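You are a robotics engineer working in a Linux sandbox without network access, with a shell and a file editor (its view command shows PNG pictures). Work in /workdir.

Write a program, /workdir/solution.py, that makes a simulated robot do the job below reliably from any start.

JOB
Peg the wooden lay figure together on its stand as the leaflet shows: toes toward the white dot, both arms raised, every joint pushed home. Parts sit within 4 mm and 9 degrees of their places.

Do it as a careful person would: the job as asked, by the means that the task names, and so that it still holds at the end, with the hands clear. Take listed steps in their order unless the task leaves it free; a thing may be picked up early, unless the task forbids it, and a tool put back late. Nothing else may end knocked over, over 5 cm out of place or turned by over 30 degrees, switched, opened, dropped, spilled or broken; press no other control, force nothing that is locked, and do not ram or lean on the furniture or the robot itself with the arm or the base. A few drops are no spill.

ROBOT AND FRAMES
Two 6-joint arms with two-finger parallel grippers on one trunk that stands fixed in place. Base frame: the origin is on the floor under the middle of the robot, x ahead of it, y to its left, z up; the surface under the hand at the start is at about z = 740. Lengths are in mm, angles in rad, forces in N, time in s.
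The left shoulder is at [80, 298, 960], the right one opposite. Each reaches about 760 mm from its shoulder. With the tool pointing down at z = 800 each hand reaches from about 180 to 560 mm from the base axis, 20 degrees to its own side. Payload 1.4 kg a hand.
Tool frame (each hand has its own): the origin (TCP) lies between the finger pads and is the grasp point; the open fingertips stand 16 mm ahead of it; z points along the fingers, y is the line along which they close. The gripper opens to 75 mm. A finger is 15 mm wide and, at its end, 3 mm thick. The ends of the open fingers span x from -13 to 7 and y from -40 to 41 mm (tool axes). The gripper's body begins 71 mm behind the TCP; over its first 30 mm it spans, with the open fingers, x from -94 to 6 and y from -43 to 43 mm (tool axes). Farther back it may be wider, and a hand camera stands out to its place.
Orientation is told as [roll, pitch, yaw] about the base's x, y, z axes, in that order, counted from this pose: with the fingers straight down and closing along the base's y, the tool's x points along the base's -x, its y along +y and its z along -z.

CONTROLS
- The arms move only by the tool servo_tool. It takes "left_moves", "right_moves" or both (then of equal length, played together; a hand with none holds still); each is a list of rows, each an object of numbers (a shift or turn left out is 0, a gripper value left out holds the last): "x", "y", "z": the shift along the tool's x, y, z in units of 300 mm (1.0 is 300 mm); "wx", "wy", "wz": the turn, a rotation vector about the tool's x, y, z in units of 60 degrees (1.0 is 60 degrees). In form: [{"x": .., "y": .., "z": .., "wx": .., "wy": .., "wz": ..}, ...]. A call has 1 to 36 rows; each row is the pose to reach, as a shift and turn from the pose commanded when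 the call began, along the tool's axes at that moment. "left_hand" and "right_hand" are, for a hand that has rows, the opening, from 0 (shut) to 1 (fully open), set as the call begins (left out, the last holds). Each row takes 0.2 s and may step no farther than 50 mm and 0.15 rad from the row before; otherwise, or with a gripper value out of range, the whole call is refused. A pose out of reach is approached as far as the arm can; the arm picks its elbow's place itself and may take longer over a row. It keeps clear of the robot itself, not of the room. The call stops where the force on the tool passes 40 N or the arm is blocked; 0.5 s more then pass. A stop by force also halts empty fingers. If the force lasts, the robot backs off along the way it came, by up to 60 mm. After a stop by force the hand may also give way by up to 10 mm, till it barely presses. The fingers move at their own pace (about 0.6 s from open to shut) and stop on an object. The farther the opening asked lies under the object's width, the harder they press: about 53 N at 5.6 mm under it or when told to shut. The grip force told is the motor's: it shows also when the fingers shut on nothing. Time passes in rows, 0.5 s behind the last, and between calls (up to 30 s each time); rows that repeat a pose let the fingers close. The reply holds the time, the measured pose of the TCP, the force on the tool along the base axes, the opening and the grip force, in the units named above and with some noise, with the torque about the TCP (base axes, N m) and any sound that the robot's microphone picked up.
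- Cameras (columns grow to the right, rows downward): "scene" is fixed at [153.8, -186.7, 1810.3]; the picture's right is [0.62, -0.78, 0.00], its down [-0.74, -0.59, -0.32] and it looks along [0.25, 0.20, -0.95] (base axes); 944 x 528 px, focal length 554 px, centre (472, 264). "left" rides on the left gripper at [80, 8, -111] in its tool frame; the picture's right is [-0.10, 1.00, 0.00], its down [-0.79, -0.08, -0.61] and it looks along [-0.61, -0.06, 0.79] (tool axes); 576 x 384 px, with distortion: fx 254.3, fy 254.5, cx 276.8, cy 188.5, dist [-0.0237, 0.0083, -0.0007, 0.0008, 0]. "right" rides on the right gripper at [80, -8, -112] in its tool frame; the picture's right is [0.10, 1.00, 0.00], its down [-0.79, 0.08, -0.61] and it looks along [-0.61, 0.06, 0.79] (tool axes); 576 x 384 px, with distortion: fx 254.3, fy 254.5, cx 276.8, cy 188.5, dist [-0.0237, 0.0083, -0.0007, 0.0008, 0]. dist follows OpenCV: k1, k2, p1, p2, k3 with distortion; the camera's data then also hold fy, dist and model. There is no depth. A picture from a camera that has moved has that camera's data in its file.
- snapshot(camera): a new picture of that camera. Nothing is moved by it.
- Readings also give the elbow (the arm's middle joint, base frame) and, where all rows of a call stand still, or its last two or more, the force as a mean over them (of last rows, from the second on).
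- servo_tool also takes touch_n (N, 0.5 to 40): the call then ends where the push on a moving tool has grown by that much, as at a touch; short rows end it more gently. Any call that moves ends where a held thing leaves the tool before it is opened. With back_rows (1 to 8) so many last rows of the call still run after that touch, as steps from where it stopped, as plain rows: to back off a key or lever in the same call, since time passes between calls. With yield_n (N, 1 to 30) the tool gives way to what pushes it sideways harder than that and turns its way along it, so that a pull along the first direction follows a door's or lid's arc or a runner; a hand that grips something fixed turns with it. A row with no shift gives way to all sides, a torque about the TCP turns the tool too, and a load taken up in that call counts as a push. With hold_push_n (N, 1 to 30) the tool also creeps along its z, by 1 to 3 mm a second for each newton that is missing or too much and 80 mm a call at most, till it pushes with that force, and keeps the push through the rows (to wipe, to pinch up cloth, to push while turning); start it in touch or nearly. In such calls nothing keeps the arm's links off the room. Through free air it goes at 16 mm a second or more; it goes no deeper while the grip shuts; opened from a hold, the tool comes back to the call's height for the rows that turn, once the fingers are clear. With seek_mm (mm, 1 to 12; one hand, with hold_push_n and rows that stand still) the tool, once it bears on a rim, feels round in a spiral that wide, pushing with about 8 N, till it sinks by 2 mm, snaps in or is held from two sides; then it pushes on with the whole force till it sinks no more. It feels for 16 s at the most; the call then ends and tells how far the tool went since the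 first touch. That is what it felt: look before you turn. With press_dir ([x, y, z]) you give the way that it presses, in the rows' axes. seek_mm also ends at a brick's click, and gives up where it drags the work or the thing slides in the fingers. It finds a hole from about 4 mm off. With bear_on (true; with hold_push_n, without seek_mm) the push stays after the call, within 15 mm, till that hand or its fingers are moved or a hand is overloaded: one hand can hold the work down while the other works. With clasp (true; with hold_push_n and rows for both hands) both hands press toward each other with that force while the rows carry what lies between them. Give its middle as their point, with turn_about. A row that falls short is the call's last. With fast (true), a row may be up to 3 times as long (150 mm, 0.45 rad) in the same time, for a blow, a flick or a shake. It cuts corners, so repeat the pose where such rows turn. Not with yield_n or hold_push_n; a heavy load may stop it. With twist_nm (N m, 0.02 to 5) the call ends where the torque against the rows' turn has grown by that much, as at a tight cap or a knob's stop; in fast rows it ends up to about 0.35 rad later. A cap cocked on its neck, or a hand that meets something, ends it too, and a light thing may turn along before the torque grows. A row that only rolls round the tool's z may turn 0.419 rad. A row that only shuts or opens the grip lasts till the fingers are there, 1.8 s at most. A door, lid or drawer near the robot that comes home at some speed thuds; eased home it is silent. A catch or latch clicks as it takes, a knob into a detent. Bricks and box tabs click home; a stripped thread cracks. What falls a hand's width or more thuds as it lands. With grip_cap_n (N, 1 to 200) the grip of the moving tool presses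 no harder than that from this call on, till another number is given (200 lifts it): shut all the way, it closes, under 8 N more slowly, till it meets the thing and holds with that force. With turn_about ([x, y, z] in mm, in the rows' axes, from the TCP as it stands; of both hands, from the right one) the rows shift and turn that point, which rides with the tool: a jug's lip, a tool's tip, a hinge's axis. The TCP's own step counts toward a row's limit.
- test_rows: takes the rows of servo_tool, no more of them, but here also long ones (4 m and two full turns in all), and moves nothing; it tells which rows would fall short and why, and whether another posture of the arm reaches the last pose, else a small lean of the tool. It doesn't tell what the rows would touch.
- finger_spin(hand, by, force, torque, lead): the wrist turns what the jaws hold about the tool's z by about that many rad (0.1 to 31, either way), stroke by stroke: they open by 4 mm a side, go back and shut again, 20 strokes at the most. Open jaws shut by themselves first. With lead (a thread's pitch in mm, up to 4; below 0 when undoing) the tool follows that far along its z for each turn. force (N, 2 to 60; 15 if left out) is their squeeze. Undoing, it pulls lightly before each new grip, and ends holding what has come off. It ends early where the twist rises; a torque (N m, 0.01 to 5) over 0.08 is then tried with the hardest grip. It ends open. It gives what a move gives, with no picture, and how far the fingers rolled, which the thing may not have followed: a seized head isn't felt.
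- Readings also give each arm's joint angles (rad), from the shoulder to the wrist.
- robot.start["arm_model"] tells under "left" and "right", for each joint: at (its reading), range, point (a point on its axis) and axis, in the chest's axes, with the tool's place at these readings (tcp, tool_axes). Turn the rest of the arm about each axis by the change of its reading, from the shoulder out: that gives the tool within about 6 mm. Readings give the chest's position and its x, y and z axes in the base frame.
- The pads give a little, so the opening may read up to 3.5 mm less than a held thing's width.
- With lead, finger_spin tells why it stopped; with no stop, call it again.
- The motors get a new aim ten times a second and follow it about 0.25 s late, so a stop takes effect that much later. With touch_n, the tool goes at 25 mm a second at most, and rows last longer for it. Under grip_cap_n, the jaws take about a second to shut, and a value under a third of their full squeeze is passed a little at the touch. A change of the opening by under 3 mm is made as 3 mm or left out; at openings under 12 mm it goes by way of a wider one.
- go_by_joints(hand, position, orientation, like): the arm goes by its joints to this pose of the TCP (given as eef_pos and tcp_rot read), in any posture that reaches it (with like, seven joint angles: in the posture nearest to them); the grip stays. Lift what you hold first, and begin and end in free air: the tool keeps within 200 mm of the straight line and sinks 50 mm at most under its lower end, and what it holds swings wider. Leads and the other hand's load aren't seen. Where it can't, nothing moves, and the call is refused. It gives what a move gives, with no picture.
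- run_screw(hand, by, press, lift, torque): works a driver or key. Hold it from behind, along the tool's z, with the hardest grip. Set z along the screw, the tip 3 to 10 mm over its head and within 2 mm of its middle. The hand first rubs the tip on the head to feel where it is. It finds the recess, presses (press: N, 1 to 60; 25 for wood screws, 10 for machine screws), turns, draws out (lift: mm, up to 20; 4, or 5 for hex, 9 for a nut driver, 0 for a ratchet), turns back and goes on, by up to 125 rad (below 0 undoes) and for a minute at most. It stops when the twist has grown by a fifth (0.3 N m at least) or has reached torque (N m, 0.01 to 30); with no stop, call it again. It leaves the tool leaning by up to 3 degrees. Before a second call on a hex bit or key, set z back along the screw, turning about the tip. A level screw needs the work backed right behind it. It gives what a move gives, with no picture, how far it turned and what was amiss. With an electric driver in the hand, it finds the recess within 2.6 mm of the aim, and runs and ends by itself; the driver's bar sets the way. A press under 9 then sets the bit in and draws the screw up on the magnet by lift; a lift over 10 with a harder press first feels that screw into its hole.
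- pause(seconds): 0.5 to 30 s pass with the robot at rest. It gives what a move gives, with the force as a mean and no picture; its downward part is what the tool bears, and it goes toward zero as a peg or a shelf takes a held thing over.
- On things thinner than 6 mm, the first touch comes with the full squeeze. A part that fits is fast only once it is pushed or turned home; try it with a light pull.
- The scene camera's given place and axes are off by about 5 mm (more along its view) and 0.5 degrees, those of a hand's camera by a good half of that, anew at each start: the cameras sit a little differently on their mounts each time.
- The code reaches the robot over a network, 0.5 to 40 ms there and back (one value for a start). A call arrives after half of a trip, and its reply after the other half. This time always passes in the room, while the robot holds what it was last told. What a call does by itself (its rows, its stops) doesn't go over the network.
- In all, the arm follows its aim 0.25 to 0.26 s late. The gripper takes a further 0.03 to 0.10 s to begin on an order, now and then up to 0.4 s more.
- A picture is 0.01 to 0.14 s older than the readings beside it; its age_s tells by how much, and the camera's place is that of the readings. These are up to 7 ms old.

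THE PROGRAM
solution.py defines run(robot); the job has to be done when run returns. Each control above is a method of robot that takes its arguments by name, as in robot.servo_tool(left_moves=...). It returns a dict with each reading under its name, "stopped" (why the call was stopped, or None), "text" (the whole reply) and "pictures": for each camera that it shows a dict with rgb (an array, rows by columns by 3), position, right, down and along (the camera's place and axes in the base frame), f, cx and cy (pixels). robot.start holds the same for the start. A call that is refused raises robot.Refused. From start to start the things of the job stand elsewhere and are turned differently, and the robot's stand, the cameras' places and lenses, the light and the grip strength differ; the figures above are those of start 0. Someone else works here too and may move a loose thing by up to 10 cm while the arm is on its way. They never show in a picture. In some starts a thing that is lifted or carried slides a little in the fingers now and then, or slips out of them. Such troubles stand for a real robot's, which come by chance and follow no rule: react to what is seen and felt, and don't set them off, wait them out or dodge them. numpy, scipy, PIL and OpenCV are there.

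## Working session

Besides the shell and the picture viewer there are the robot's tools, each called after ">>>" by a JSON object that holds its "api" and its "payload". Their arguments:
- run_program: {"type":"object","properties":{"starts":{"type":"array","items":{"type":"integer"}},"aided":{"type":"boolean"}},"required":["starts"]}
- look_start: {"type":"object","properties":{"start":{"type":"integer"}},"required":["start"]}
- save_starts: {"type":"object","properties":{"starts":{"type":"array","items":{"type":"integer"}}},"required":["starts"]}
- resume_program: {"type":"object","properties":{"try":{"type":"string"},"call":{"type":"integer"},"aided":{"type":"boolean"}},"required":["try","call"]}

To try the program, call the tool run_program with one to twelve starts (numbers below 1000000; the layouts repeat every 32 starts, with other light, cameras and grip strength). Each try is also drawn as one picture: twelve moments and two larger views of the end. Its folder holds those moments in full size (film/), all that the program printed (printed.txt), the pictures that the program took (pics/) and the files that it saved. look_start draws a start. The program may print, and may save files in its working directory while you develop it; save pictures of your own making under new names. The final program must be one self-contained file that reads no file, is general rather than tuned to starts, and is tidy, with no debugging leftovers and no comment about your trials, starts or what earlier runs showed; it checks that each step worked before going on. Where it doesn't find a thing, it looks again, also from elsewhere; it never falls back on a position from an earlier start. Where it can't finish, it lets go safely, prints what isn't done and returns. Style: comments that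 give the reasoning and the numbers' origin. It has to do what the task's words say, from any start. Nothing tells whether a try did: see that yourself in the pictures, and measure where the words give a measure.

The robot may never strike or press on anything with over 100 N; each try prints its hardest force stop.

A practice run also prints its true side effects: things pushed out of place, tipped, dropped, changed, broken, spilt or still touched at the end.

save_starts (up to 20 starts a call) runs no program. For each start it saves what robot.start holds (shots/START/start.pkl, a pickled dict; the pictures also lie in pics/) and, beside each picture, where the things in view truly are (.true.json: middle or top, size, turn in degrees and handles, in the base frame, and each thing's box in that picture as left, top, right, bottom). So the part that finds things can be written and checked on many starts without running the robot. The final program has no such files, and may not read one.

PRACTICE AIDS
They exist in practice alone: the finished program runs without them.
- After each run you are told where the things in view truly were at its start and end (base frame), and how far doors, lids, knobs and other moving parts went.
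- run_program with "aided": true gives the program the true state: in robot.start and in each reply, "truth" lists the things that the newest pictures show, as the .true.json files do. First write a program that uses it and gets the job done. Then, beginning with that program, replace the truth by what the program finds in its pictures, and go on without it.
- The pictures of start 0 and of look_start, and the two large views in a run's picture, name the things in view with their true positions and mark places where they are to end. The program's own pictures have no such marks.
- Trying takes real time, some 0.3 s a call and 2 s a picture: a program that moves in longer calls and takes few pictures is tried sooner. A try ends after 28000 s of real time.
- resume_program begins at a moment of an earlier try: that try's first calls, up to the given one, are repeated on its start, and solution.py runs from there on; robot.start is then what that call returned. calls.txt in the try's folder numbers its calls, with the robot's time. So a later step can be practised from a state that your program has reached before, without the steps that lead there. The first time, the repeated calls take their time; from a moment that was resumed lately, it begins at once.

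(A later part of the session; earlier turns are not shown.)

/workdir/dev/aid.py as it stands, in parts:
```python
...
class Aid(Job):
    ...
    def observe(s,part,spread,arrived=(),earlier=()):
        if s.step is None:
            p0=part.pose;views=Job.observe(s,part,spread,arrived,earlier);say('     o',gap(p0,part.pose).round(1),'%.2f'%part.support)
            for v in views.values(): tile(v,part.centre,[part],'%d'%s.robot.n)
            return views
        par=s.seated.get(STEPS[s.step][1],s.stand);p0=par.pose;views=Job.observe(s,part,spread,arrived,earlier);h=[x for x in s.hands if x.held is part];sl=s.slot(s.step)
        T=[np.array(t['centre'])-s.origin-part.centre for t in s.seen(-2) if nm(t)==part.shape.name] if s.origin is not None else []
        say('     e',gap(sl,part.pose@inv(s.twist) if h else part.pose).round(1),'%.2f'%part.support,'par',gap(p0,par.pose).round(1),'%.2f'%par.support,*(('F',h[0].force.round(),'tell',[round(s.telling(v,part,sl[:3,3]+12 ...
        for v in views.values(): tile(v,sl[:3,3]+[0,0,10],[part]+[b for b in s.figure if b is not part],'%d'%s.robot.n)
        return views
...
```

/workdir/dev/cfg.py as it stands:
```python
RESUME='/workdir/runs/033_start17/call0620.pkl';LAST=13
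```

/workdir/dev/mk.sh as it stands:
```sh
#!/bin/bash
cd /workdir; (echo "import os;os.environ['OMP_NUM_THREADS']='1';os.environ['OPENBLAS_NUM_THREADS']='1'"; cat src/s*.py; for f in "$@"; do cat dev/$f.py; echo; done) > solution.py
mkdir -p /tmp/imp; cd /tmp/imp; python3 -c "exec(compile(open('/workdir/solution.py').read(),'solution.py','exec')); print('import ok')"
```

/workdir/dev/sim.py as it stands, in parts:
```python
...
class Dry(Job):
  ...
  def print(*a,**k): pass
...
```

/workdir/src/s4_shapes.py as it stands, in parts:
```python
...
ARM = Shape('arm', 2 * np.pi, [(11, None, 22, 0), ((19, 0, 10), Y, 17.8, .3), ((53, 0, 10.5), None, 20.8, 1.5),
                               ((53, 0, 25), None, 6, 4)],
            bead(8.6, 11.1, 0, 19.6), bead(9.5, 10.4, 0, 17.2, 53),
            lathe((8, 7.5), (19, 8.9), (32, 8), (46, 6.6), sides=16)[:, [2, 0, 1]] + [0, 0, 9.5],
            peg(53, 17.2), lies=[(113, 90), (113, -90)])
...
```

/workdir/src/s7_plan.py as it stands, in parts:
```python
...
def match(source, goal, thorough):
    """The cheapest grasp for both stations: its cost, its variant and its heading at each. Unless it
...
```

```bash
cd /workdir; python3 - <<'EOF'
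import re,glob,collections
C=collections.defaultdict(lambda:[0,0,[]])
for run in sorted(glob.glob('runs/0*')):
    if int(run[5:8])<20: continue
    try: L=open(run+'/out.txt').read().split('\n')
    except: continue
    key=None
    for l in L:
        l=re.sub(r'\s+',' ',l).strip()
        m=re.match(r'PICK (\w+).* (left|right) .*pitch (-?\d+) w (\d+)',l)
        if m: key=(m[1],int(m[4]));pitch=m[3];C[key][0]+=1
        elif l.startswith('not taken') and key: C[key][0]-=1
        elif l.startswith('hand over'): key=None
        elif l.startswith('FORCED'): key=None
        elif l.startswith('TROUBLE') and 'left the' in l and key: C[key][1]+=1;C[key][2].append(run[5:].replace('_start','/')+'p'+pitch)
for k in sorted(C): print(k,*C[k])
EOF
grep -n "PICK pelvis" -A4 runs/033_start1[79]/out.txt | grep -v "^--" | sed 's/true-est//; s/  */ /g; s/\[ /[/g' | cut -c19-170
```

```text
('arm', 6) 39 2 ['030/10p52', '033/17p52']
('arm', 18) 4 0 []
('arm', 21) 6 0 []
('arm', 22) 29 2 ['032/39p52', '032/45p52']
('foot', 6) 67 0 []
('foot', 18) 19 0 []
('forearm', 14) 36 1 ['030/5p52']
('forearm', 17) 2 0 []
('hand', 13) 2 0 []
('hand', 14) 2 1 ['033/16p0']
('hand', 20) 4 0 []
('hand', 21) 10 1 ['030/4p52']
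('hand', 22) 29 0 []
('head', 33) 27 1 ['030/0p52']
('neck', 6) 1 0 []
('neck', 16) 106 0 []
('pelvis', 36) 14 1 ['033/17p52']
('pelvis', 67) 20 3 ['033/17p52', '033/19p38', '033/19p38']
('shin', 19) 28 0 []
('shin', 21) 27 0 []
('thigh', 23) 1 0 []
('thigh', 26) 52 1 ['030/6p105']
('torso', 6) 30 0 []
('torso', 40) 10 0 []
('torso', 70) 29 9 ['022/2p135', '022/2p135', '022/2p134', '023/2p135', '023/2p135', '028/2p135', '029/2p135', '031/14p-45', '032/34p135']
('waist', 6) 30 0 []
('waist', 31) 4 0 []
ut.txt:112:PICK pelvis left [-197. 41. 24.] pitch 52 w 67/75 cost 4.7 call 328 t 500
ut.txt-113- sight [0.2 0.3 -0. -0.5 0. 0.7] drift [0.1 0.5 -0.3 -0.1 0. -0. ] 0.85 125 peg 0.95
ut.txt-114- sight [0.6 -0. -0.6 0.2 -0.4 2. ] drift [0. 0.6 -0.3 -0.1 -0. 0. ] 0.50 138 peg 0.76
ut.txt-115-TROUBLE the left arm stopped in row 5 (left hand): the held thing left the tool; the commanded pose is now the measured one call 337 t 519 [-
ut.txt-116- hold change [-4.2 5.6 5.3 5.7 -0.8 -13.3] 0.53
ut.txt:120:PICK pelvis right [-173. 81. 23.] pitch 52 w 36/56 cost 1.5 call 368 t 597
ut.txt-121- sight [-0.1 -1.1 -0.1 0.4 1.8 -0.5] drift [-0. 0. -0. -0. -0. -0.] 0.79 104 peg 0.89
ut.txt-122- sight [-1. 0.2 -0.1 0. 1.6 0.9] drift [-0.1 0. 0. -0. -0. 0. ] 0.82 115 peg 1.00
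ut.txt-123-TROUBLE the pelvis has left the right hand call 375 t 611 [-254. 460. 250.] [-175. 77. 55.]
ut.txt-124-AUDIT call 383 t 629 unseated [] loose 10
ut.txt:126:PICK pelvis right [-172. 79. 24.] pitch 52 w 36/56 cost 1.6 call 393 t 652
ut.txt-127- sight [0.2 0.3 0.2 0.7 0.7 -0.1] drift [-0.4 0. 0. -0. -0.1 -0.1] 0.77 106 peg 1.00
ut.txt-128- sight [-0.1 -1.2 0.1 -0.1 1.6 -0.6] drift [-0.4 0.1 0. -0. -0.1 -0.1] 0.86 117 peg 1.00
ut.txt-129- hold change [2.3 0.8 0.8 0.7 -0.4 2.4] 0.72
ut.txt-130- width 35.3 hold [2.9 0.5 1.5 0.8 -0.6 2.3] 0.72
ut.txt:77:PICK pelvis left [-196. 35. 24.] pitch 38 w 67/75 cost 4.4 call 230 t 300
ut.txt-78- sight [-1.1 -0.6 -0. 0.2 -0.1 -0.5] drift [0. 0. -0. -0. 0. -0.] 0.74 129 peg 1.00
ut.txt-79- sight [-0.3 -0.7 -0. 1. -0.3 1.3] drift [0. 0.1 -0. -0. 0. -0. ] 0.84 142 peg 0.86
ut.txt-80-TROUBLE the pelvis has left the left hand call 239 t 318 [-200. 36. 58.] [-246. -472. 252.]
ut.txt-81-STOCK 4 views; wanted ['pelvis'] lost [] found 1 pelv(-197 34 t0 s0.84) call 249 t 339
ut.txt:82:PICK pelvis left [-198. 34. 24.] pitch 38 w 67/75 cost 3.8 call 249 t 339
ut.txt-83- sight [-0.8 -0.1 -0.2 -0.2 -0. -0.2] drift [-0. 0. -0. -0. -0. -0.] 0.78 129 peg 1.00
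ut.txt-84- sight [0.2 -0.9 0.3 1.5 -0.1 1.3] drift [0.1 0. -0. -0. 0. -0. ] 0.83 145 peg 0.78
ut.txt-85- hold change [0.6 -0.3 -0.1 -0.7 0.2 0.4] 0.82
ut.txt-86- width 65.7 hold [0.1 -1.2 0.1 -0.7 0.1 0.7] 0.82
ut.txt:91:PICK pelvis right [-130. -15. 17.] pitch 98 w 67/75 cost 3.9 call 285 t 412
ut.txt-92- sight [-0.1 -0.1 0.8 -2. -0.1 0.2] drift [-0.8 -0.9 0.2 0.1 0. 0. ] 0.86 116 peg 1.00
ut.txt-93- sight [0.6 -0. 2.6 -3.5 0.3 0. ] drift [-0.5 -0.7 0.1 0. 0.1 0. ] 0.84 132 peg 1.00
ut.txt-94- hold change [-1.4 0.6 1.1 -3. -0.6 -0.1] 0.81
ut.txt-95- width 65.3 hold [0.2 0.4 -0.1 -3.2 -0.7 -0.3] 0.81
```

```bash
cd /workdir; : > dev/cfg.py; dev/mk.sh rec state tiles aid cfg
```

```text
import ok
```

>>> {"api": "run_program", "payload": {"starts": [22,23,24,25,26,27]}}

```text
start 22: the program ran to its end; ended at 1066 s after 739 calls; force stops 0; side effects: none; picture: runs/035_start22/film.png
truly, at the start (base frame, mm): figure foot middle [293.0, 235.0, 767.0], turned -168.0 degrees; figure foot middle [260.0, -253.0, 767.0], turned -100.0 degrees; figure shin middle [470.0, 245.0, 788.0], turned -12.0 degrees; figure shin middle [505.0, -27.0, 788.0], turned 31.0 degrees; figure thigh middle [531.0, 242.0, 790.0], turned -40.0 degrees; figure thigh middle [480.0, -246.0, 790.0], turned 163.0 degrees; figure pelvis middle [220.0, 257.0, 769.0], turned -98.0 degrees; figure waist ball middle [273.0, -155.0, 768.0], turned -43.0 degrees; figure torso middle [459.0, 450.0, 786.0], turned 158.0 degrees; figure neck middle [275.0, 394.0, 765.0], turned 156.0 degrees; figure head middle [421.0, -67.0, 773.0], turned 3.0 degrees; figure arm middle [403.0, 311.0, 766.0], turned -144.0 degrees; figure arm middle [377.0, -250.0, 766.0], turned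 -114.0 degrees; figure forearm middle [261.0, 335.0, 779.0], turned 65.0 degrees; figure forearm middle [259.0, -202.0, 779.0], turned 40.0 degrees; figure hand middle [342.0, 173.0, 769.0], turned -112.0 degrees
truly, at the end (base frame, mm): figure foot middle [444.0, 99.0, 787.0], turned -90.0 degrees; figure foot middle [444.0, 61.0, 787.0], turned -90.0 degrees; figure shin middle [458.0, 99.0, 829.0], turned -113.0 degrees; figure shin middle [458.0, 61.0, 829.0], turned 41.0 degrees; figure thigh middle [458.0, 99.0, 893.0], turned -135.0 degrees; figure thigh middle [458.0, 61.0, 893.0], turned -118.0 degrees; figure pelvis middle [458.0, 80.0, 944.0], turned -89.0 degrees; figure waist ball middle [458.0, 80.0, 973.0], turned 1.0 degrees; figure torso middle [458.0, 80.0, 1013.0], turned 90.0 degrees; figure neck middle [458.0, 80.0, 1050.0], turned -164.0 degrees; figure head middle [457.0, 80.0, 1075.0], turned -12.0 degrees; figure arm middle [457.0, 138.0, 1032.0], turned 90.0 degrees; figure arm middle [458.0, 21.0, 1032.0], turned -90.0 degrees; figure forearm middle [458.0, -6.0, 1062.0], turned -19.0 degrees; figure forearm middle [457.0, 166.0, 1062.0], turned 63.0 degrees; figure hand middle [457.0, 166.0, 1096.0], turned -91.0 degrees
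The figure is complete.

start 23: the program ran to its end; ended at 1040 s after 729 calls; force stops 0; side effects: none; picture: runs/035_start23/film.png
truly, at the start (base frame, mm): figure foot middle [422.0, 136.0, 767.0], turned 147.0 degrees; figure foot middle [250.0, -416.0, 767.0], turned -112.0 degrees; figure shin middle [332.0, 24.0, 788.0], turned -23.0 degrees; figure shin middle [413.0, -409.0, 788.0], turned -13.0 degrees; figure thigh middle [507.0, 169.0, 790.0], turned -26.0 degrees; figure thigh middle [285.0, -272.0, 790.0], turned 89.0 degrees; figure pelvis middle [222.0, -42.0, 775.0], turned -149.0 degrees; figure waist ball middle [317.0, -335.0, 768.0], turned -179.0 degrees; figure torso middle [443.0, 261.0, 786.0], turned 12.0 degrees; figure neck middle [275.0, 108.0, 765.0], turned 121.0 degrees; figure head middle [347.0, -409.0, 773.0], turned -70.0 degrees; figure arm middle [536.0, 43.0, 760.0], turned 153.0 degrees; figure arm middle [265.0, -198.0, 766.0], turned 2.0 degrees; figure forearm middle [293.0, 226.0, 779.0], turned 66.0 degrees; figure forearm middle [438.0, -350.0, 779.0], turned 18.0 degrees; figure hand middle [306.0, 274.0, 769.0], turned 92.0 degrees
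truly, at the end (base frame, mm): figure foot middle [394.0, -89.0, 787.0], turned -90.0 degrees; figure foot middle [394.0, -51.0, 787.0], turned -90.0 degrees; figure shin middle [408.0, -51.0, 829.0], turned -57.0 degrees; figure shin middle [408.0, -89.0, 829.0], turned 45.0 degrees; figure thigh middle [408.0, -50.0, 893.0], turned -178.0 degrees; figure thigh middle [408.0, -89.0, 893.0], turned 99.0 degrees; figure pelvis middle [408.0, -70.0, 944.0], turned -90.0 degrees; figure waist ball middle [409.0, -70.0, 973.0], turned -91.0 degrees; figure torso middle [409.0, -70.0, 1013.0], turned -91.0 degrees; figure arm middle [409.0, -11.0, 1032.0], turned 89.0 degrees; figure arm middle [408.0, -128.0, 1032.0], turned -91.0 degrees; figure forearm middle [410.0, 16.0, 1062.0], turned 58.0 degrees; figure forearm middle [407.0, -156.0, 1062.0], turned 33.0 degrees; figure hand middle [410.0, 17.0, 1096.0], turned 89.0 degrees; figure hand middle [407.0, -156.0, 1096.0], turned -92.0 degrees; figure leaflet middle [629.0, -268.0, 873.0], turned -92.0 degrees
Setback: the arm does not show in its place.
The figure is complete.

start 24: the program ran to its end; ended at 1088 s after 821 calls; force stops 0; side effects: none; picture: runs/035_start24/film.png
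truly, at the start (base frame, mm): figure foot middle [489.0, 420.0, 764.0], turned -39.0 degrees; figure foot middle [403.0, -238.0, 767.0], turned -92.0 degrees; figure shin middle [313.0, 214.0, 788.0], turned -11.0 degrees; figure shin middle [552.0, -212.0, 788.0], turned 170.0 degrees; figure thigh middle [406.0, 268.0, 790.0], turned 103.0 degrees; figure thigh middle [319.0, -228.0, 790.0], turned -112.0 degrees; figure pelvis middle [304.0, 64.0, 775.0], turned 159.0 degrees; figure waist ball middle [411.0, -69.0, 768.0], turned 25.0 degrees; figure torso middle [535.0, 157.0, 786.0], turned 81.0 degrees; figure neck middle [305.0, 143.0, 765.0], turned -92.0 degrees; figure head middle [365.0, -314.0, 773.0], turned -6.0 degrees; figure arm middle [388.0, 191.0, 766.0], turned 122.0 degrees; figure arm middle [337.0, -74.0, 766.0], turned -57.0 degrees; figure forearm middle [333.0, 390.0, 779.0], turned 98.0 degrees; figure forearm middle [339.0, -185.0, 779.0], turned -63.0 degrees; figure hand middle [422.0, 388.0, 769.0], turned -95.0 degrees
truly, at the end (base frame, mm): figure foot middle [494.0, 49.0, 787.0], turned -90.0 degrees; figure foot middle [494.0, 11.0, 787.0], turned -90.0 degrees; figure shin middle [508.0, 50.0, 829.0], turned -28.0 degrees; figure shin middle [508.0, 11.0, 829.0], turned 162.0 degrees; figure thigh middle [508.0, 50.0, 893.0], turned 97.0 degrees; figure thigh middle [508.0, 11.0, 893.0], turned -109.0 degrees; figure pelvis middle [508.0, 30.0, 944.0], turned 90.0 degrees; figure waist ball middle [509.0, 31.0, 973.0], turned 0.0 degrees; figure torso middle [509.0, 31.0, 1013.0], turned 90.0 degrees; figure head middle [509.0, 31.0, 1075.0], turned 75.0 degrees; figure arm middle [509.0, 89.0, 1033.0], turned 90.0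 degrees; figure hand middle [509.0, 118.0, 1097.0], turned -90.0 degrees
Setback: the hand does not show in its place.
The figure is complete.

start 25: the program ran to its end; ended at 989 s after 815 calls; force stops 0; side effects: none; picture: runs/035_start25/film.png
truly, at the start (base frame, mm): figure foot middle [416.0, 347.0, 767.0], turned 167.0 degrees; figure foot middle [439.0, -170.0, 767.0], turned -146.0 degrees; figure shin middle [557.0, 88.0, 788.0], turned 24.0 degrees; figure shin middle [510.0, -138.0, 788.0], turned -24.0 degrees; figure thigh middle [515.0, 173.0, 790.0], turned 132.0 degrees; figure thigh middle [622.0, -315.0, 790.0], turned -118.0 degrees; figure pelvis middle [436.0, 6.0, 775.0], turned -166.0 degrees; figure waist ball middle [483.0, -364.0, 768.0], turned 179.0 degrees; figure torso middle [608.0, 245.0, 786.0], turned 56.0 degrees; figure neck middle [354.0, 297.0, 765.0], turned -72.0 degrees; figure head middle [561.0, -136.0, 773.0], turned 96.0 degrees; figure arm middle [589.0, 358.0, 766.0], turned 1.0 degrees; figure arm middle [527.0, -244.0, 766.0], turned 104.0 degrees; figure forearm middle [618.0, 71.0, 779.0], turned -1.0 degrees; figure forearm middle [582.0, -334.0, 779.0], turned 177.0 degrees; figure hand middle [496.0, 320.0, 769.0], turned -150.0 degrees
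truly, at the end (base frame, mm): figure foot middle [544.0, -1.0, 787.0], turned -90.0 degrees; figure foot middle [544.0, -39.0, 787.0], turned -90.0 degrees; figure shin middle [558.0, -1.0, 829.0], turned -57.0 degrees; figure shin middle [558.0, -39.0, 829.0], turned 52.0 degrees; figure thigh middle [558.0, -1.0, 893.0], turned 25.0 degrees; figure thigh middle [558.0, -40.0, 893.0], turned -81.0 degrees; figure pelvis middle [558.0, -20.0, 944.0], turned -91.0 degrees; figure waist ball middle [557.0, -21.0, 973.0], turned 180.0 degrees; figure torso middle [557.0, -21.0, 1013.0], turned 90.0 degrees; figure neck middle [557.0, -21.0, 1050.0], turned -113.0 degrees; figure head middle [557.0, -21.0, 1075.0], turned -20.0 degrees; figure arm middle [557.0, -79.0, 1032.0], turned -90.0 degrees; figure arm middle [558.0, 38.0, 1032.0], turned 90.0 degrees; figure forearm middle [558.0, 65.0, 1062.0], turned 41.0 degrees; figure forearm middle [557.0, -107.0, 1062.0], turned 118.0 degrees; figure hand middle [558.0, 66.0, 1096.0], turned -88.0 degrees
Setback: the foot has left the left hand.
The figure is complete.

start 26: the program ran to its end; ended at 1243 s after 907 calls; force stops 0; side effects: none; picture: runs/035_start26/film.png
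truly, at the start (base frame, mm): figure foot middle [260.0, 186.0, 767.0], turned 35.0 degrees; figure foot middle [378.0, -133.0, 767.0], turned 168.0 degrees; figure shin middle [596.0, 367.0, 777.0], turned 49.0 degrees; figure shin middle [426.0, -122.0, 788.0], turned 149.0 degrees; figure thigh middle [396.0, 365.0, 790.0], turned 158.0 degrees; figure thigh middle [514.0, -281.0, 790.0], turned -54.0 degrees; figure pelvis middle [353.0, 93.0, 775.0], turned -89.0 degrees; figure waist ball middle [486.0, -81.0, 768.0], turned -106.0 degrees; figure torso middle [590.0, 285.0, 779.0], turned -5.0 degrees; figure neck middle [389.0, 254.0, 765.0], turned -96.0 degrees; figure head middle [490.0, -232.0, 773.0], turned -87.0 degrees; figure arm middle [467.0, 299.0, 766.0], turned -36.0 degrees; figure arm middle [263.0, -17.0, 766.0], turned 46.0 degrees; figure forearm middle [300.0, 136.0, 779.0], turned 97.0 degrees; figure forearm middle [359.0, -13.0, 779.0], turned -116.0 degrees; figure hand middle [291.0, 294.0, 769.0], turned -57.0 degrees
truly, at the end (base frame, mm): figure foot middle [444.0, 11.0, 787.0], turned -90.0 degrees; figure shin middle [458.0, 49.0, 829.0], turned -22.0 degrees; figure shin middle [458.0, 11.0, 829.0], turned -178.0 degrees; figure thigh middle [458.0, 49.0, 893.0], turned 82.0 degrees; figure thigh middle [458.0, 11.0, 893.0], turned -39.0 degrees; figure pelvis middle [458.0, 30.0, 944.0], turned -90.0 degrees; figure waist ball middle [458.0, 30.0, 973.0], turned 180.0 degrees; figure torso middle [458.0, 30.0, 1013.0], turned -91.0 degrees; figure neck middle [458.0, 31.0, 1050.0], turned -84.0 degrees; figure head middle [458.0, 31.0, 1075.0], turned 24.0 degrees; figure arm middle [458.0, -28.0, 1032.0], turned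 -91.0 degrees; figure arm middle [459.0, 89.0, 1032.0], turned 89.0 degrees; figure forearm middle [457.0, -55.0, 1062.0], turned 131.0 degrees; figure forearm middle [459.0, 116.0, 1062.0], turned -142.0 degrees; figure hand middle [459.0, 117.0, 1096.0], turned -92.0 degrees; figure hand middle [457.0, -56.0, 1096.0], turned 90.0 degrees
Setback: the torso has left the left hand.
Setback: the head has left the right hand.
Setback: the head does not find its peg.
The figure is complete.

start 27: the program ran to its end; ended at 14 s after 14 calls; force stops 0; side effects: none; picture: runs/035_start27/film.png
truly, at the start (base frame, mm): figure foot middle [675.0, 271.0, 756.0], turned 176.0 degrees; figure foot middle [508.0, -372.0, 767.0], turned 35.0 degrees; figure shin middle [610.0, 312.0, 788.0], turned 16.0 degrees; figure shin middle [557.0, -269.0, 788.0], turned -176.0 degrees; figure thigh middle [467.0, 278.0, 790.0], turned 165.0 degrees; figure thigh middle [455.0, -24.0, 790.0], turned 5.0 degrees; figure pelvis middle [348.0, 204.0, 775.0], turned -11.0 degrees; figure waist ball middle [416.0, -194.0, 768.0], turned -163.0 degrees; figure torso middle [686.0, 183.0, 780.0], turned -6.0 degrees; figure neck middle [464.0, 347.0, 765.0], turned -164.0 degrees; figure head middle [366.0, -347.0, 773.0], turned -138.0 degrees; figure arm middle [357.0, 78.0, 766.0], turned 70.0 degrees; figure arm middle [465.0, -273.0, 766.0], turned -120.0 degrees; figure forearm middle [479.0, 138.0, 779.0], turned 101.0 degrees; figure forearm middle [435.0, -348.0, 779.0], turned 85.0 degrees; figure hand middle [366.0, 308.0, 769.0], turned -56.0 degrees
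truly, at the end (base frame, mm): figure foot middle [675.0, 271.0, 756.0], turned 176.0 degrees; figure foot middle [508.0, -372.0, 767.0], turned 35.0 degrees; figure shin middle [610.0, 312.0, 788.0], turned 16.0 degrees; figure shin middle [557.0, -269.0, 788.0], turned -176.0 degrees; figure thigh middle [467.0, 278.0, 790.0], turned 165.0 degrees; figure thigh middle [455.0, -24.0, 790.0], turned 5.0 degrees; figure pelvis middle [348.0, 204.0, 775.0], turned -11.0 degrees; figure waist ball middle [416.0, -194.0, 768.0], turned -163.0 degrees; figure torso middle [686.0, 183.0, 780.0], turned -6.0 degrees; figure neck middle [464.0, 347.0, 765.0], turned -164.0 degrees; figure head middle [366.0, -347.0, 773.0], turned -138.0 degrees; figure arm middle [357.0, 78.0, 766.0], turned 70.0 degrees; figure arm middle [465.0, -273.0, 766.0], turned -120.0 degrees; figure forearm middle [479.0, 138.0, 779.0], turned 101.0 degrees; figure forearm middle [435.0, -348.0, 779.0], turned 85.0 degrees; figure hand middle [366.0, 308.0, 769.0], turned -56.0 degrees
Not done, or not seen to be home: foot, foot, shin, shin, thigh, thigh, pelvis, waist ball, torso, neck, head, arm, arm, forearm, forearm, hand, hand.
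```

```bash
cd /workdir; cat runs/035_start27/out.txt | cut -c1-200; cat runs/035_start27/calls.txt; ls runs/035_start27/pics; grep -h "END" runs/035_start2*/out.txt | cut -c1-200
```

```text
TROUBLE giving up the left camera does not find the board
END 0 call 14 t 14 cpu 1 MB 137
1 1.2 s servo_tool
2 1.2 s snapshot
3 2.6 s servo_tool
4 2.7 s snapshot
5 4.8 s servo_tool
6 4.8 s snapshot
7 6.8 s servo_tool
8 6.9 s snapshot
9 8.9 s servo_tool
10 8.9 s snapshot
11 10.7 s servo_tool
12 10.7 s snapshot
13 12.5 s servo_tool
14 14.0 s servo_tool
000_left.json
000_left.png
000_right.json
000_right.png
000_scene.json
000_scene.png
002_left.json
002_left.png
004_left.json
004_left.png
006_left.json
006_left.png
009_left.json
009_left.png
011_left.json
011_left.png
013_left.json
013_left.png
END 17 call 739 t 1066 cpu 186 MB 488
END 17 call 729 t 1040 cpu 160 MB 477
END 17 call 821 t 1088 cpu 147 MB 446
END 17 call 815 t 989 cpu 119 MB 403
END 17 call 907 t 1243 cpu 162 MB 447
END 0 call 14 t 14 cpu 1 MB 137
```

```bash
cd /workdir; cat src/s3_calib.py
```

```text
# ---------------------------------------------------------------------------------------------
# Calibration: where each hand and its camera truly are
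# ---------------------------------------------------------------------------------------------

# The board as measured in pictures: a 760 x 320 mat, 11 mm thick, with its pins' middles 3.3 mm up.
MAT_LOW, MAT_HIGH, TABLE_Z = np.array([-220., -380.]), np.array([100., 380.]), -11.
PINS = np.array([(x, y, 3.3) for x, ys in ((45, (300,)), (50, (210, 140, -140, -210, -280)),
                                           (-50, (290, 140, -140, -230)), (-145, (140, -140)),
                                           (-155, (290, 220, 45, -50, -250))) for y in ys])

# The edges of the left hand's open fingers in its tool frame (the right hand mirrors them), each
# run with the finger on the same side. They are the mean of many camera mountings.
FINGER_EDGES = [np.array(edge) for edge in (
    [(6, -57.8, -42.7), (6, -55.5, -37.1), (6, -52.9, -31.0), (6, -50.1, -24.4), (6, -47.1, -17.1),
     (6, -44.1, -8.6), (6, -42.2, 2.3), (6, -39.9, 14.6)],
    [(3.1, -37.5, 16.5), (-7.2, -37.5, 14.8), (-13.8, -37.5, 7.5), (-19.9, -37.5, -0.2),
     (-25.3, -37.5, -8.2), (-30.5, -37.5, -15.9), (-35.4, -37.5, -23.3), (-40.1, -37.5, -30.5)],
    [(-30.6, 37.5, -21.8), (-26.4, 37.5, -14.8), (-22.2, 37.5, -7.4), (-17.7, 37.5, 0.2),
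     (-12.0, 37.5, 7.0), (-6.0, 37.5, 13.8), (3.9, 37.5, 14.4)],
    [(6, 40.2, 14.8), (6, 43.1, -0.4), (6, 45.6, -13.0), (6, 49.5, -22.3), (6, 52.9, -30.5),
     (6, 56.0, -37.8), (6, 58.7, -44.3), (6, 60.5, -50.8), (6, 60.7, -57.3)])]


def peak_offset(strength, offsets):
    """Where along each row the strength peaks, by a parabola through the top three, and how high."""
    k = np.clip(strength.argmax(1), 1, len(offsets) - 2)
    a, b, c = (strength[np.arange(len(k)), k + i] for i in (-1, 0, 1))
    step = np.clip(0.5 * (a - c) / np.minimum(a - 2 * b + c, -1e-9), -1, 1)
    return offsets[k] + step * (offsets[1] - offsets[0]), b


def fit_mount(view, side):
    """How far (6-vector in the tool frame) the camera sits off its mount, from the open fingers."""
    points = np.concatenate(FINGER_EDGES) * [1, side, 1]
    ahead = points + 0.01 * np.concatenate([np.gradient(e, axis=0) for e in FINGER_EDGES]) * [1, side, 1]
    grey = view.smooth.mean(2)

    def edges(x):
        camera = motion(x) @ nominal_mount(side)
        uv = view.project(points, camera)
        along = unit(view.project(ahead, camera) - uv)
        flow = np.stack([view.project(points, motion(x + d) @ nominal_mount(side)) - uv for d in np.eye(6)], -1)
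        return uv, side * np.c_[along[:, 1], -along[:, 0]], flow

    uv, normal, flow = edges(np.zeros(6))
    shifts = grid(*[np.arange(-10, 10.1)] * 3)
    moved = uv + np.einsum('nij,gj->gni', flow[..., :3], shifts)
    out, on = sample(grey, moved + 2 * normal), sample(grey, moved - 2 * normal)
    contrast = np.clip((out - on) / (out + on + 10), -.3, .3).mean(1) - 2e-4 * (shifts ** 2).sum(1)
    x = np.r_[shifts[contrast.argmax()], 0, 0, 0]
    prior = 1 / np.array([3, 3, 3, .3, .3, .3]) ** 2
    offsets = np.arange(-3, 3.01, .5)
    for _ in range(5):
        uv, normal, flow = edges(x)
        profile = sample(grey, uv[:, None] + offsets[:, None] * normal[:, None])
        miss, strength = peak_offset(profile[:, 2:] - profile[:, :-2], offsets[1:-1])
        weight = (strength > 5) / (0.3 ** 2 + miss ** 2)
        J = np.einsum('ni,nij->nj', normal, flow)
        x = x + np.linalg.solve(J.T * weight @ J + np.diag(prior), J.T @ (weight * miss) - prior * x)
    return x if np.mean((strength > 5) & (abs(miss) < .6)) > .6 else None


def pin_blobs(view):
    """The middles of small warm spots with nothing but mat around them."""
    warm = view.warmth
    around = cv2.medianBlur(np.clip(warm * 400 + 128, 0, 255).astype(np.uint8), 31)
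    rise = warm - (around.astype(np.float32) - 128) / 400
    boxes, middles = cv2.connectedComponentsWithStats((rise > 0.055).astype(np.uint8))[2:]
    depths = view.local(view.on_level(middles, PINS[0, 2]))[:, 2]
    found = []
    for (x, y, w, h, area), depth in zip(boxes[1:], depths[1:]):
        width = np.sqrt(4 * area / np.pi) * depth / view.focal[0]
        if area < 4 or not 4 < width < 13 or max(w, h) > 2.2 * min(w, h) or \
                not view.inside(np.array([(x, y), (x + w, y + h)]), 3).all():
            continue
        box = np.s_[y - 3:y + h + 3, x - 3:x + w + 3]
        rim = np.ones((h + 6, w + 6), bool)
        rim[1:-1, 1:-1] = False
        light = view.smooth[box].sum(2)[rim]
        top = rise[box].max()
        if top < 0.09 or np.percentile(warm[box][rim], 90) > warm[box].max() - 0.1 or \
                np.median(warm[box][rim]) > 0.02 or light.min() < 0.35 * np.median(light):
            continue
        weight = np.clip(rise[box] / top - 0.25, 0, 0.5)
        rows, columns = np.mgrid[box]
        found.append(np.array([(weight * columns).sum(), (weight * rows).sum()]) / weight.sum())
    return np.array(found).reshape(-1, 2)


def pose_from_points(view, points, uv, start, noise):
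    """The camera pose that fits known points and the view's own pose, with the points' evidence.

    Evidence is (pose, H, b): a step d from that pose costs d'Hd - 2b'd."""
    pose, prior = start, np.linalg.inv(view.cov)
    for _ in range(6):
        local = view.local(points, pose)
        miss = uv - view.pixels(local)
        weight = np.repeat(1 / (noise ** 2 + 0.25 * (miss ** 2).sum(1)), 2)
        J = view.own_flow(local).reshape(-1, 6)
        H, b = J.T * weight @ J, J.T @ (weight * miss.ravel())
        evidence = (pose, H, b)
        pose = pose @ motion(np.linalg.solve(H + prior, b + prior @ gap(pose, view.pose)))
    return pose, evidence


def match_pins(view, least):
    """The pins' evidence on the camera's pose, or None where fewer than least of them agree."""
    blobs = pin_blobs(view)
    if len(blobs) < least:
        return None
    seen = view.on_level(blobs, PINS[0, 2]) @ [1, 1j, 0]
    pins = PINS @ [1, 1j, 0]
    # Each pair of spots, taken for each pair of pins, gives a turn, a scale and a shift on the mat.
    i, j = np.triu_indices(len(seen), 1)
    k, m = np.nonzero(1 - np.eye(len(pins)))
    factor = (pins[k] - pins[m]) / (seen[i] - seen[j])[:, None]
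    a, b = np.nonzero((abs(np.log(abs(factor))) < 0.2) & (abs(np.angle(factor)) < 0.5))
    mapped = (seen - seen[i[a], None]) * factor[a, b, None] + pins[k[b], None]
    reach = 10 + 4 * np.sqrt(np.trace(view.cov[:3, :3])) + 25 * np.sqrt(np.trace(view.cov[3:, 3:]))
    mapped = np.concatenate([seen[None], mapped[np.median(abs(mapped - seen), 1) < reach]])
    distance = abs(mapped[..., None] - pins)
    votes = np.exp(-(distance.min(2) / 10) ** 2).sum(1)
    best, most, tried = None, least - 1, set()
    for guess in np.argsort(-votes)[:40]:
        which, close = distance[guess].argmin(1), distance[guess].min(1) < 14
        key = tuple(np.where(close, which, -1))
        if key in tried or len(tried) > 5:
            continue
        tried.add(key)
        pose = view.pose
        for tolerance in (5, 2.5, 1.2):
            if close.sum() < least:
                break
            pose, evidence = pose_from_points(view, PINS[which[close]], blobs[close], pose, 0.25)
            miss, which = cKDTree(view.project(PINS, pose)).query(blobs)
            close = miss < tolerance
        else:
            step = gap(view.pose, pose)
            if close.sum() > most and step @ np.linalg.solve(view.cov, step) < 60:
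                best, most = evidence, close.sum()
    return best


class Calibration:
    """Turns an arm's readings into true poses in the board frame, fitted to all its pictures so far.

    The 28 numbers (mm and degrees): the root's pose, an offset for each joint, the sag of four
    joints per N m, the play of each joint, and a last correction at the tool. A reading is the six
    motor angles and, for each joint, the side (-1 to 1) of its play that the motor leans on."""

    # The board may stand anywhere before the robot; the rest follows the robot's description.
    MEAN = np.r_[np.zeros(12), 0, 0, .5, .5, .15, .02, .02, .05, .12, .12, np.zeros(6)]
    SPREAD = np.r_[150, 150, 6, .7, .7, 12, 1, 2, 2, 2.5, 2.5, 2.5, .12, .15, .7, .7,
                   .08, .04, .04, .06, .08, .08, 1.5, 1.5, 1.5, .3, .3, .3]
    # What no model explains from one picture to the next, per joint in degrees.
    SCATTER = np.array([.12, .05, .05, .08, .13, .13])

    def __init__(self, side):
        self.side = side
        self.first_root = shift(60 - 520, 300 * side - 50, 960 - 751)
        self.x, self.cov = self.MEAN.copy(), np.diag(self.SPREAD ** 2)
        self.mount = nominal_mount(side)
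        self.mount_fits, self.evidence = [], []

    @property
    def play(self):
        return np.maximum(self.x[16:22], 0.02) * DEG

    @property
    def root(self):
        return self.first_root @ motion(self.x[:6])

    def bend(self, q, x=None):
        """True joint angles less the motors', play aside."""
        x = self.x if x is None else x
        return (x[6:12] + np.r_[0, x[12:16], 0] * weight_torque(q)) * DEG

    def joints(self, reading, x=None):
        x = self.x if x is None else x
        q, lean = reading[..., :6], reading[..., 6:]
        return q + self.bend(q, x) - x[16:22] * DEG * lean

    def tool(self, joints, x=None):
        x = self.x if x is None else x
        return self.first_root @ motion(x[:6]) @ forward(joints) @ motion(x[22:])

    def solve(self, tool):
        """The true joint angles that put the tool there."""
        return backward(inv(self.root) @ tool @ inv(motion(self.x[22:])))

    def cameras(self, readings):
        """The camera poses, their change with the 28 numbers, and their scatter."""
        joints = self.joints(readings)
        poses = self.tool(joints) @ self.mount
        slopes = [gap(poses, self.tool(self.joints(readings, x), x) @ self.mount)
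                  for x in self.x + 0.01 * np.eye(len(self.x))]
        wobble = np.stack([gap(poses, self.tool(joints + d) @ self.mount) for d in np.diag(self.SCATTER * DEG)], -1)
        scatter = wobble @ np.swapaxes(wobble, -1, -2) + np.diag(np.r_[[.2] * 3, [.03] * 3] ** 2)
        return poses, np.stack(slopes, -1) / 0.01, scatter

    def place(self, view):
        poses, slopes, scatter = self.cameras(view.reading[None])
        view.pose, view.cov = poses[0], slopes[0] @ self.cov @ slopes[0].T + scatter[0]

    def learn_mount(self, view):
        fit = fit_mount(view, self.side)
        if fit is not None:
            self.mount_fits.append(fit)
            self.mount = motion(np.median(self.mount_fits, 0)) @ nominal_mount(self.side)

    def learn(self, reading, evidence):
        self.evidence.append((reading,) + evidence)
        readings, poses, H, b = map(np.array, zip(*self.evidence))
        prior = 1 / self.SPREAD ** 2
        for _ in range(6):
            model, J, scatter = self.cameras(readings)
            soften = np.linalg.inv(np.eye(6) + H @ scatter)
            weight = soften @ H
            pull = (soften @ (b[..., None] - H @ gap(poses, model)[..., None]))[..., 0]
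            # A picture that the rest contradict counts less; the newest one has not been fitted yet.
            surprise = np.einsum('ni,nij,nj->n', pull, np.linalg.pinv(weight, 1e-7, hermitian=True), pull)
            trust = 1 / (1 + surprise / max(15, np.median(surprise)))
            if len(trust) < 6:
                trust[:] = 1
            information = np.einsum('n,nik,nij,njl->kl', trust, J, weight, J, optimize=True) + np.diag(prior)
            step = np.linalg.solve(information, np.einsum('n,nik,ni->k', trust, J, pull) - prior * (self.x - self.MEAN))
            self.x = self.x + step
            if abs(step).max() < 0.05:
                break
        self.cov = np.linalg.inv(information)


def apply_evidence(view, evidence):
    """Moves the view to the pose that its evidence and its present pose agree on."""
    pose, H, b = evidence
    prior = np.linalg.inv(view.cov)
    view.cov = np.linalg.inv(H + prior)
    view.pose = pose @ motion(view.cov @ (b + prior @ gap(pose, view.pose)))
```

```bash
cd /workdir; python3 - <<'EOF'
import cv2,numpy as np
P=[cv2.imread('runs/035_start27/pics/%s.png'%n) for n in ('000_left','002_left','004_left','006_left','009_left','011_left','013_left','000_right')]
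P.append(cv2.resize(cv2.imread('runs/035_start27/pics/000_scene.png'),(576,384)))
cv2.imwrite('v/s27.jpg',np.vstack([np.hstack(P[i:i+3]) for i in (0,3,6)]))
EOF
cat src/s2_view.py; cat dev/lib.py dev/fake.py
```

```text
# ---------------------------------------------------------------------------------------------
# Pictures
# ---------------------------------------------------------------------------------------------

def sample(image, uv):
    """The image between its pixels, at an array (n, m, 2) of places."""
    uv = uv.astype(np.float32)
    return cv2.remap(image, uv[..., 0], uv[..., 1], cv2.INTER_LINEAR, borderMode=cv2.BORDER_REPLICATE)


class View:
    """One picture with its lens, the camera's pose in the board frame and that pose's covariance."""

    def __init__(self, picture):
        self.rgb = np.asarray(picture['rgb'])
        self.size = np.array(self.rgb.shape[1::-1])
        self.focal = np.array([picture['f'], picture.get('fy', picture['f'])], float)
        self.centre = np.array([picture['cx'], picture['cy']], float)
        self.dist = np.array(picture.get('dist', np.zeros(5)), float)
        left, _, right = np.linalg.svd(np.c_[picture['right'], picture['down'], picture['along']])
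        self.told = shift(*picture['position'])
        self.told[:3, :3] = left @ right
        self.pose, self.cov = self.told, np.eye(6)
        self.hand = self.reading = self.evidence = None
        self.own_jaws, self.other_jaws = [], []
        self.cache = {}

    def local(self, points, pose=None):
        pose = self.pose if pose is None else pose
        return (np.asarray(points, float) - pose[:3, 3]) @ pose[:3, :3]

    def pixels(self, local):
        flat = local[..., :2] / np.maximum(local[..., 2:], 1.)
        x, y = flat[..., 0], flat[..., 1]
        k1, k2, p1, p2, _ = self.dist
        r2 = np.minimum(x * x + y * y, 3.)
        gain = 1 + k1 * r2 + k2 * r2 * r2
        bent = np.stack([x * gain + 2 * p1 * x * y + p2 * (r2 + 2 * x * x),
                         y * gain + 2 * p2 * x * y + p1 * (r2 + 2 * y * y)], -1)
        return bent * self.focal + self.centre

    def project(self, points, pose=None):
        return self.pixels(self.local(points, pose))

    def inside(self, uv, border=0):
        return ((uv >= border) & (uv <= self.size - 1 - border)).all(-1)

    def shows(self, point, radius=0.):
        """Whether a ball reaches into the picture; below zero, whether a point lies that far inside."""
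        local = self.local(point)
        return local[2] > 40 and self.inside(self.pixels(local), -radius * self.focal[0] / local[2])

    def rays(self, uv):
        K = np.array([[self.focal[0], 0, self.centre[0]], [0, self.focal[1], self.centre[1]], [0, 0, 1]])
        flat = cv2.undistortPoints(np.asarray(uv, float).reshape(-1, 1, 2), K, self.dist).reshape(-1, 2)
        return np.c_[flat, np.ones(len(flat))] @ self.pose[:3, :3].T

    def on_level(self, uv, z):
        """Where the pixels' rays meet the height z; very far away where they don't."""
        rays, eye = self.rays(uv), self.pose[:3, 3]
        return eye + rays * ((z - eye[2]) / np.minimum(rays[:, 2], -1e-3))[:, None]

    def flow(self, local):
        """Pixels (n, 2, 3) by which points move per mm along the camera's axes."""
        J = np.zeros((len(local), 2, 3))
        J[:, 0, 0], J[:, 1, 1] = self.focal
        J[:, :, 2] = -self.focal * local[:, :2] / local[:, 2:]
        return J / local[:, 2, None, None]

    def own_flow(self, local):
        """Pixels (n, 2, 6) by which points move per mm and degree of the camera's own motion."""
        J = self.flow(local)
        return np.concatenate([-J, J @ skew(local) * DEG], -1)

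    @property
    def screens(self):
        """The grippers that hide things; the camera's own one moves with it."""
        return [Body(jaws.shape, self.pose @ jaws.pose) for jaws in self.own_jaws] + self.other_jaws

    @property
    def smooth(self):
        if 'smooth' not in self.cache:
            self.cache['smooth'] = cv2.GaussianBlur(self.rgb.astype(np.float32), (0, 0), 0.7)
        return self.cache['smooth']

    @property
    def warmth(self):
        """Red over blue: about 0.2 on wood, 0 on grey and white, -0.1 on the mat."""
        return warmth(self.smooth)


def warmth(rgb):
    return (rgb[..., 0] - rgb[..., 2]) / (rgb.sum(-1) + 15)


import os,sys,glob,pickle,time
os.environ['OMP_NUM_THREADS']='1';os.environ['OPENBLAS_NUM_THREADS']='1'
for f in sorted(glob.glob('/workdir/src/s*.py')): exec(compile(open(f).read(),f,'exec'))
SHAPES=list(dict.fromkeys(step[0] for step in STEPS))
np.set_printoptions(precision=2,suppress=True,linewidth=170)
def load(run): return pickle.load(open('/workdir/runs/%s/log.pkl'%run,'rb'))
def sheet(ims,n,name='a',f=1):
    ims=[cv2.resize(i,None,fx=f,fy=f,interpolation=cv2.INTER_CUBIC if f>1 else cv2.INTER_AREA) if f!=1 else i for i in ims]
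    H=max(i.shape[0] for i in ims);W=max(i.shape[1] for i in ims)
    ims=[cv2.copyMakeBorder(i if i.ndim==3 else np.dstack([i]*3),0,H-i.shape[0],0,W-i.shape[1],0) for i in ims]
    while len(ims)%n: ims.append(ims[0]*0)
    cv2.imwrite('/workdir/v/%s.png'%name,np.vstack([np.hstack(ims[i:i+n]) for i in range(0,len(ims),n)])[...,::-1])
def views(run):
    D=pickle.load(open('/workdir/runs/%s/views.pkl'%run,'rb'));out=[]
    for d in D['views']:
        v=View.__new__(View);v.__dict__.update(d);v.cache={};out.append(v)
    D['views']=out;return D
def tpose(D,t):
    st=[u for u in D['truth'] if u['name']=='figure board'][0]
    return np.array(t['centre'])-[st['centre'][0]+60,st['centre'][1],751]
def crop(v,c,r,n=300):
    """upright virtual pinhole view toward c, half width r mm"""
    eye=v.pose[:3,3];d=c-eye;L=norm(d);d=d/L;right=unit(np.cross(d,UP));down=np.cross(d,right)
    g=(np.arange(n)-(n-1)/2)/(n/2)*r;P=c+g[None,:,None]*right+g[:,None,None]*down
    uv=v.project(P).astype(np.float32)
    return cv2.remap(v.rgb,uv[...,0],uv[...,1],cv2.INTER_CUBIC),(lambda Q:(lambda q:np.stack([q@right,q@down],-1)/(q@d)[...,None]*L/r*(n/2)+(n-1)/2)(Q-eye))

def recal(run):
    D=views(run)
    for n in SIDE:
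        c=Calibration(SIDE[n]);c.mount=D['cal'][n]['mount'];vs=[v for v in D['views'] if v.name==n]
        for v in vs:
            c.place(v);v.ev=match_pins(v,6 if len(c.evidence)<2 else 4)
            if v.ev: c.learn(v.reading,v.ev)
        for v in vs:
            c.place(v)
            if v.ev: apply_evidence(v,v.ev)
        print(n,len(c.evidence),len(vs),c.x);D['cal'][n]=c.__dict__
    for v in D['views']: v.cache={}
    D['views']=[v.__dict__ for v in D['views']];pickle.dump(D,open('/workdir/runs/%s/views.pkl'%run,'wb'))

class _U(pickle.Unpickler):
    def persistent_load(s,p):
        if p[0]=='robot': return None
        if p[0]=='jaws': return jaw_shape(*p[1:])
        if p[0]=='shape': return {x.name:x for x in SHAPES+[STAND]}[p[1]]
        return globals().get(p[1],Bench)
def undump(f): return _U(open('/workdir/runs/'+f,'rb')).load()
# replays a recorded run with its own solution.py; hook(G) may patch it
import os,sys,glob,pickle,json,re
os.environ['OMP_NUM_THREADS']='1';os.environ['OPENBLAS_NUM_THREADS']='1'
import cv2,numpy as np
class Fake:
    class Refused(Exception): pass
    def __init__(s,run):
        s.L=pickle.load(open('/workdir/runs/%s/log.pkl'%run,'rb'));s.start=s.L[0]['r'];s.k=0
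        n=sum(e['kind']=='snapshot' for e in s.L);s.F=iter(sorted(glob.glob('/workdir/runs/%s/pics/*.png'%run),key=lambda f:int(f.split('/')[-1].split('_')[0])));
        s.P={}
        for f in s.F: s.P[int(f.split('/')[-1].split('_')[0]),f[:-4].split('_')[-1]]=f
        s.order=sorted(s.P)
    def __getattr__(s,name):
        def call(**kw):
            s.k+=1;e=s.L[s.k];assert e['kind']==name,(s.k,name,e['kind']);r=dict(e['r'])
            if name=='snapshot':
                f=s.next(kw['camera']);d=json.load(open(f[:-4]+'.json'));d['rgb']=cv2.imread(f)[...,::-1].copy();r['pictures']={kw['camera']:d}
            return r
        return call
    def next(s,cam):
        if 'Q' not in s.__dict__: s.Q=[k for k in s.order if k[0]>0]
        k=s.Q.pop(0);assert k[1]==cam,(k,cam);return s.P[k]
def replay(run,hook):
    os.makedirs('/tmp/rp/'+run,exist_ok=True);os.chdir('/tmp/rp/'+run)
    G={'__name__':'sol'};exec(compile(open('/workdir/runs/%s/solution.py'%run).read(),'sol','exec'),G)
    G['dump']=lambda *a:0;G['tile']=lambda *a:0;G['flush']=lambda *a:0;G['save']=lambda:0
    R=Fake(run);hook(G,R);G['run'](R)
```

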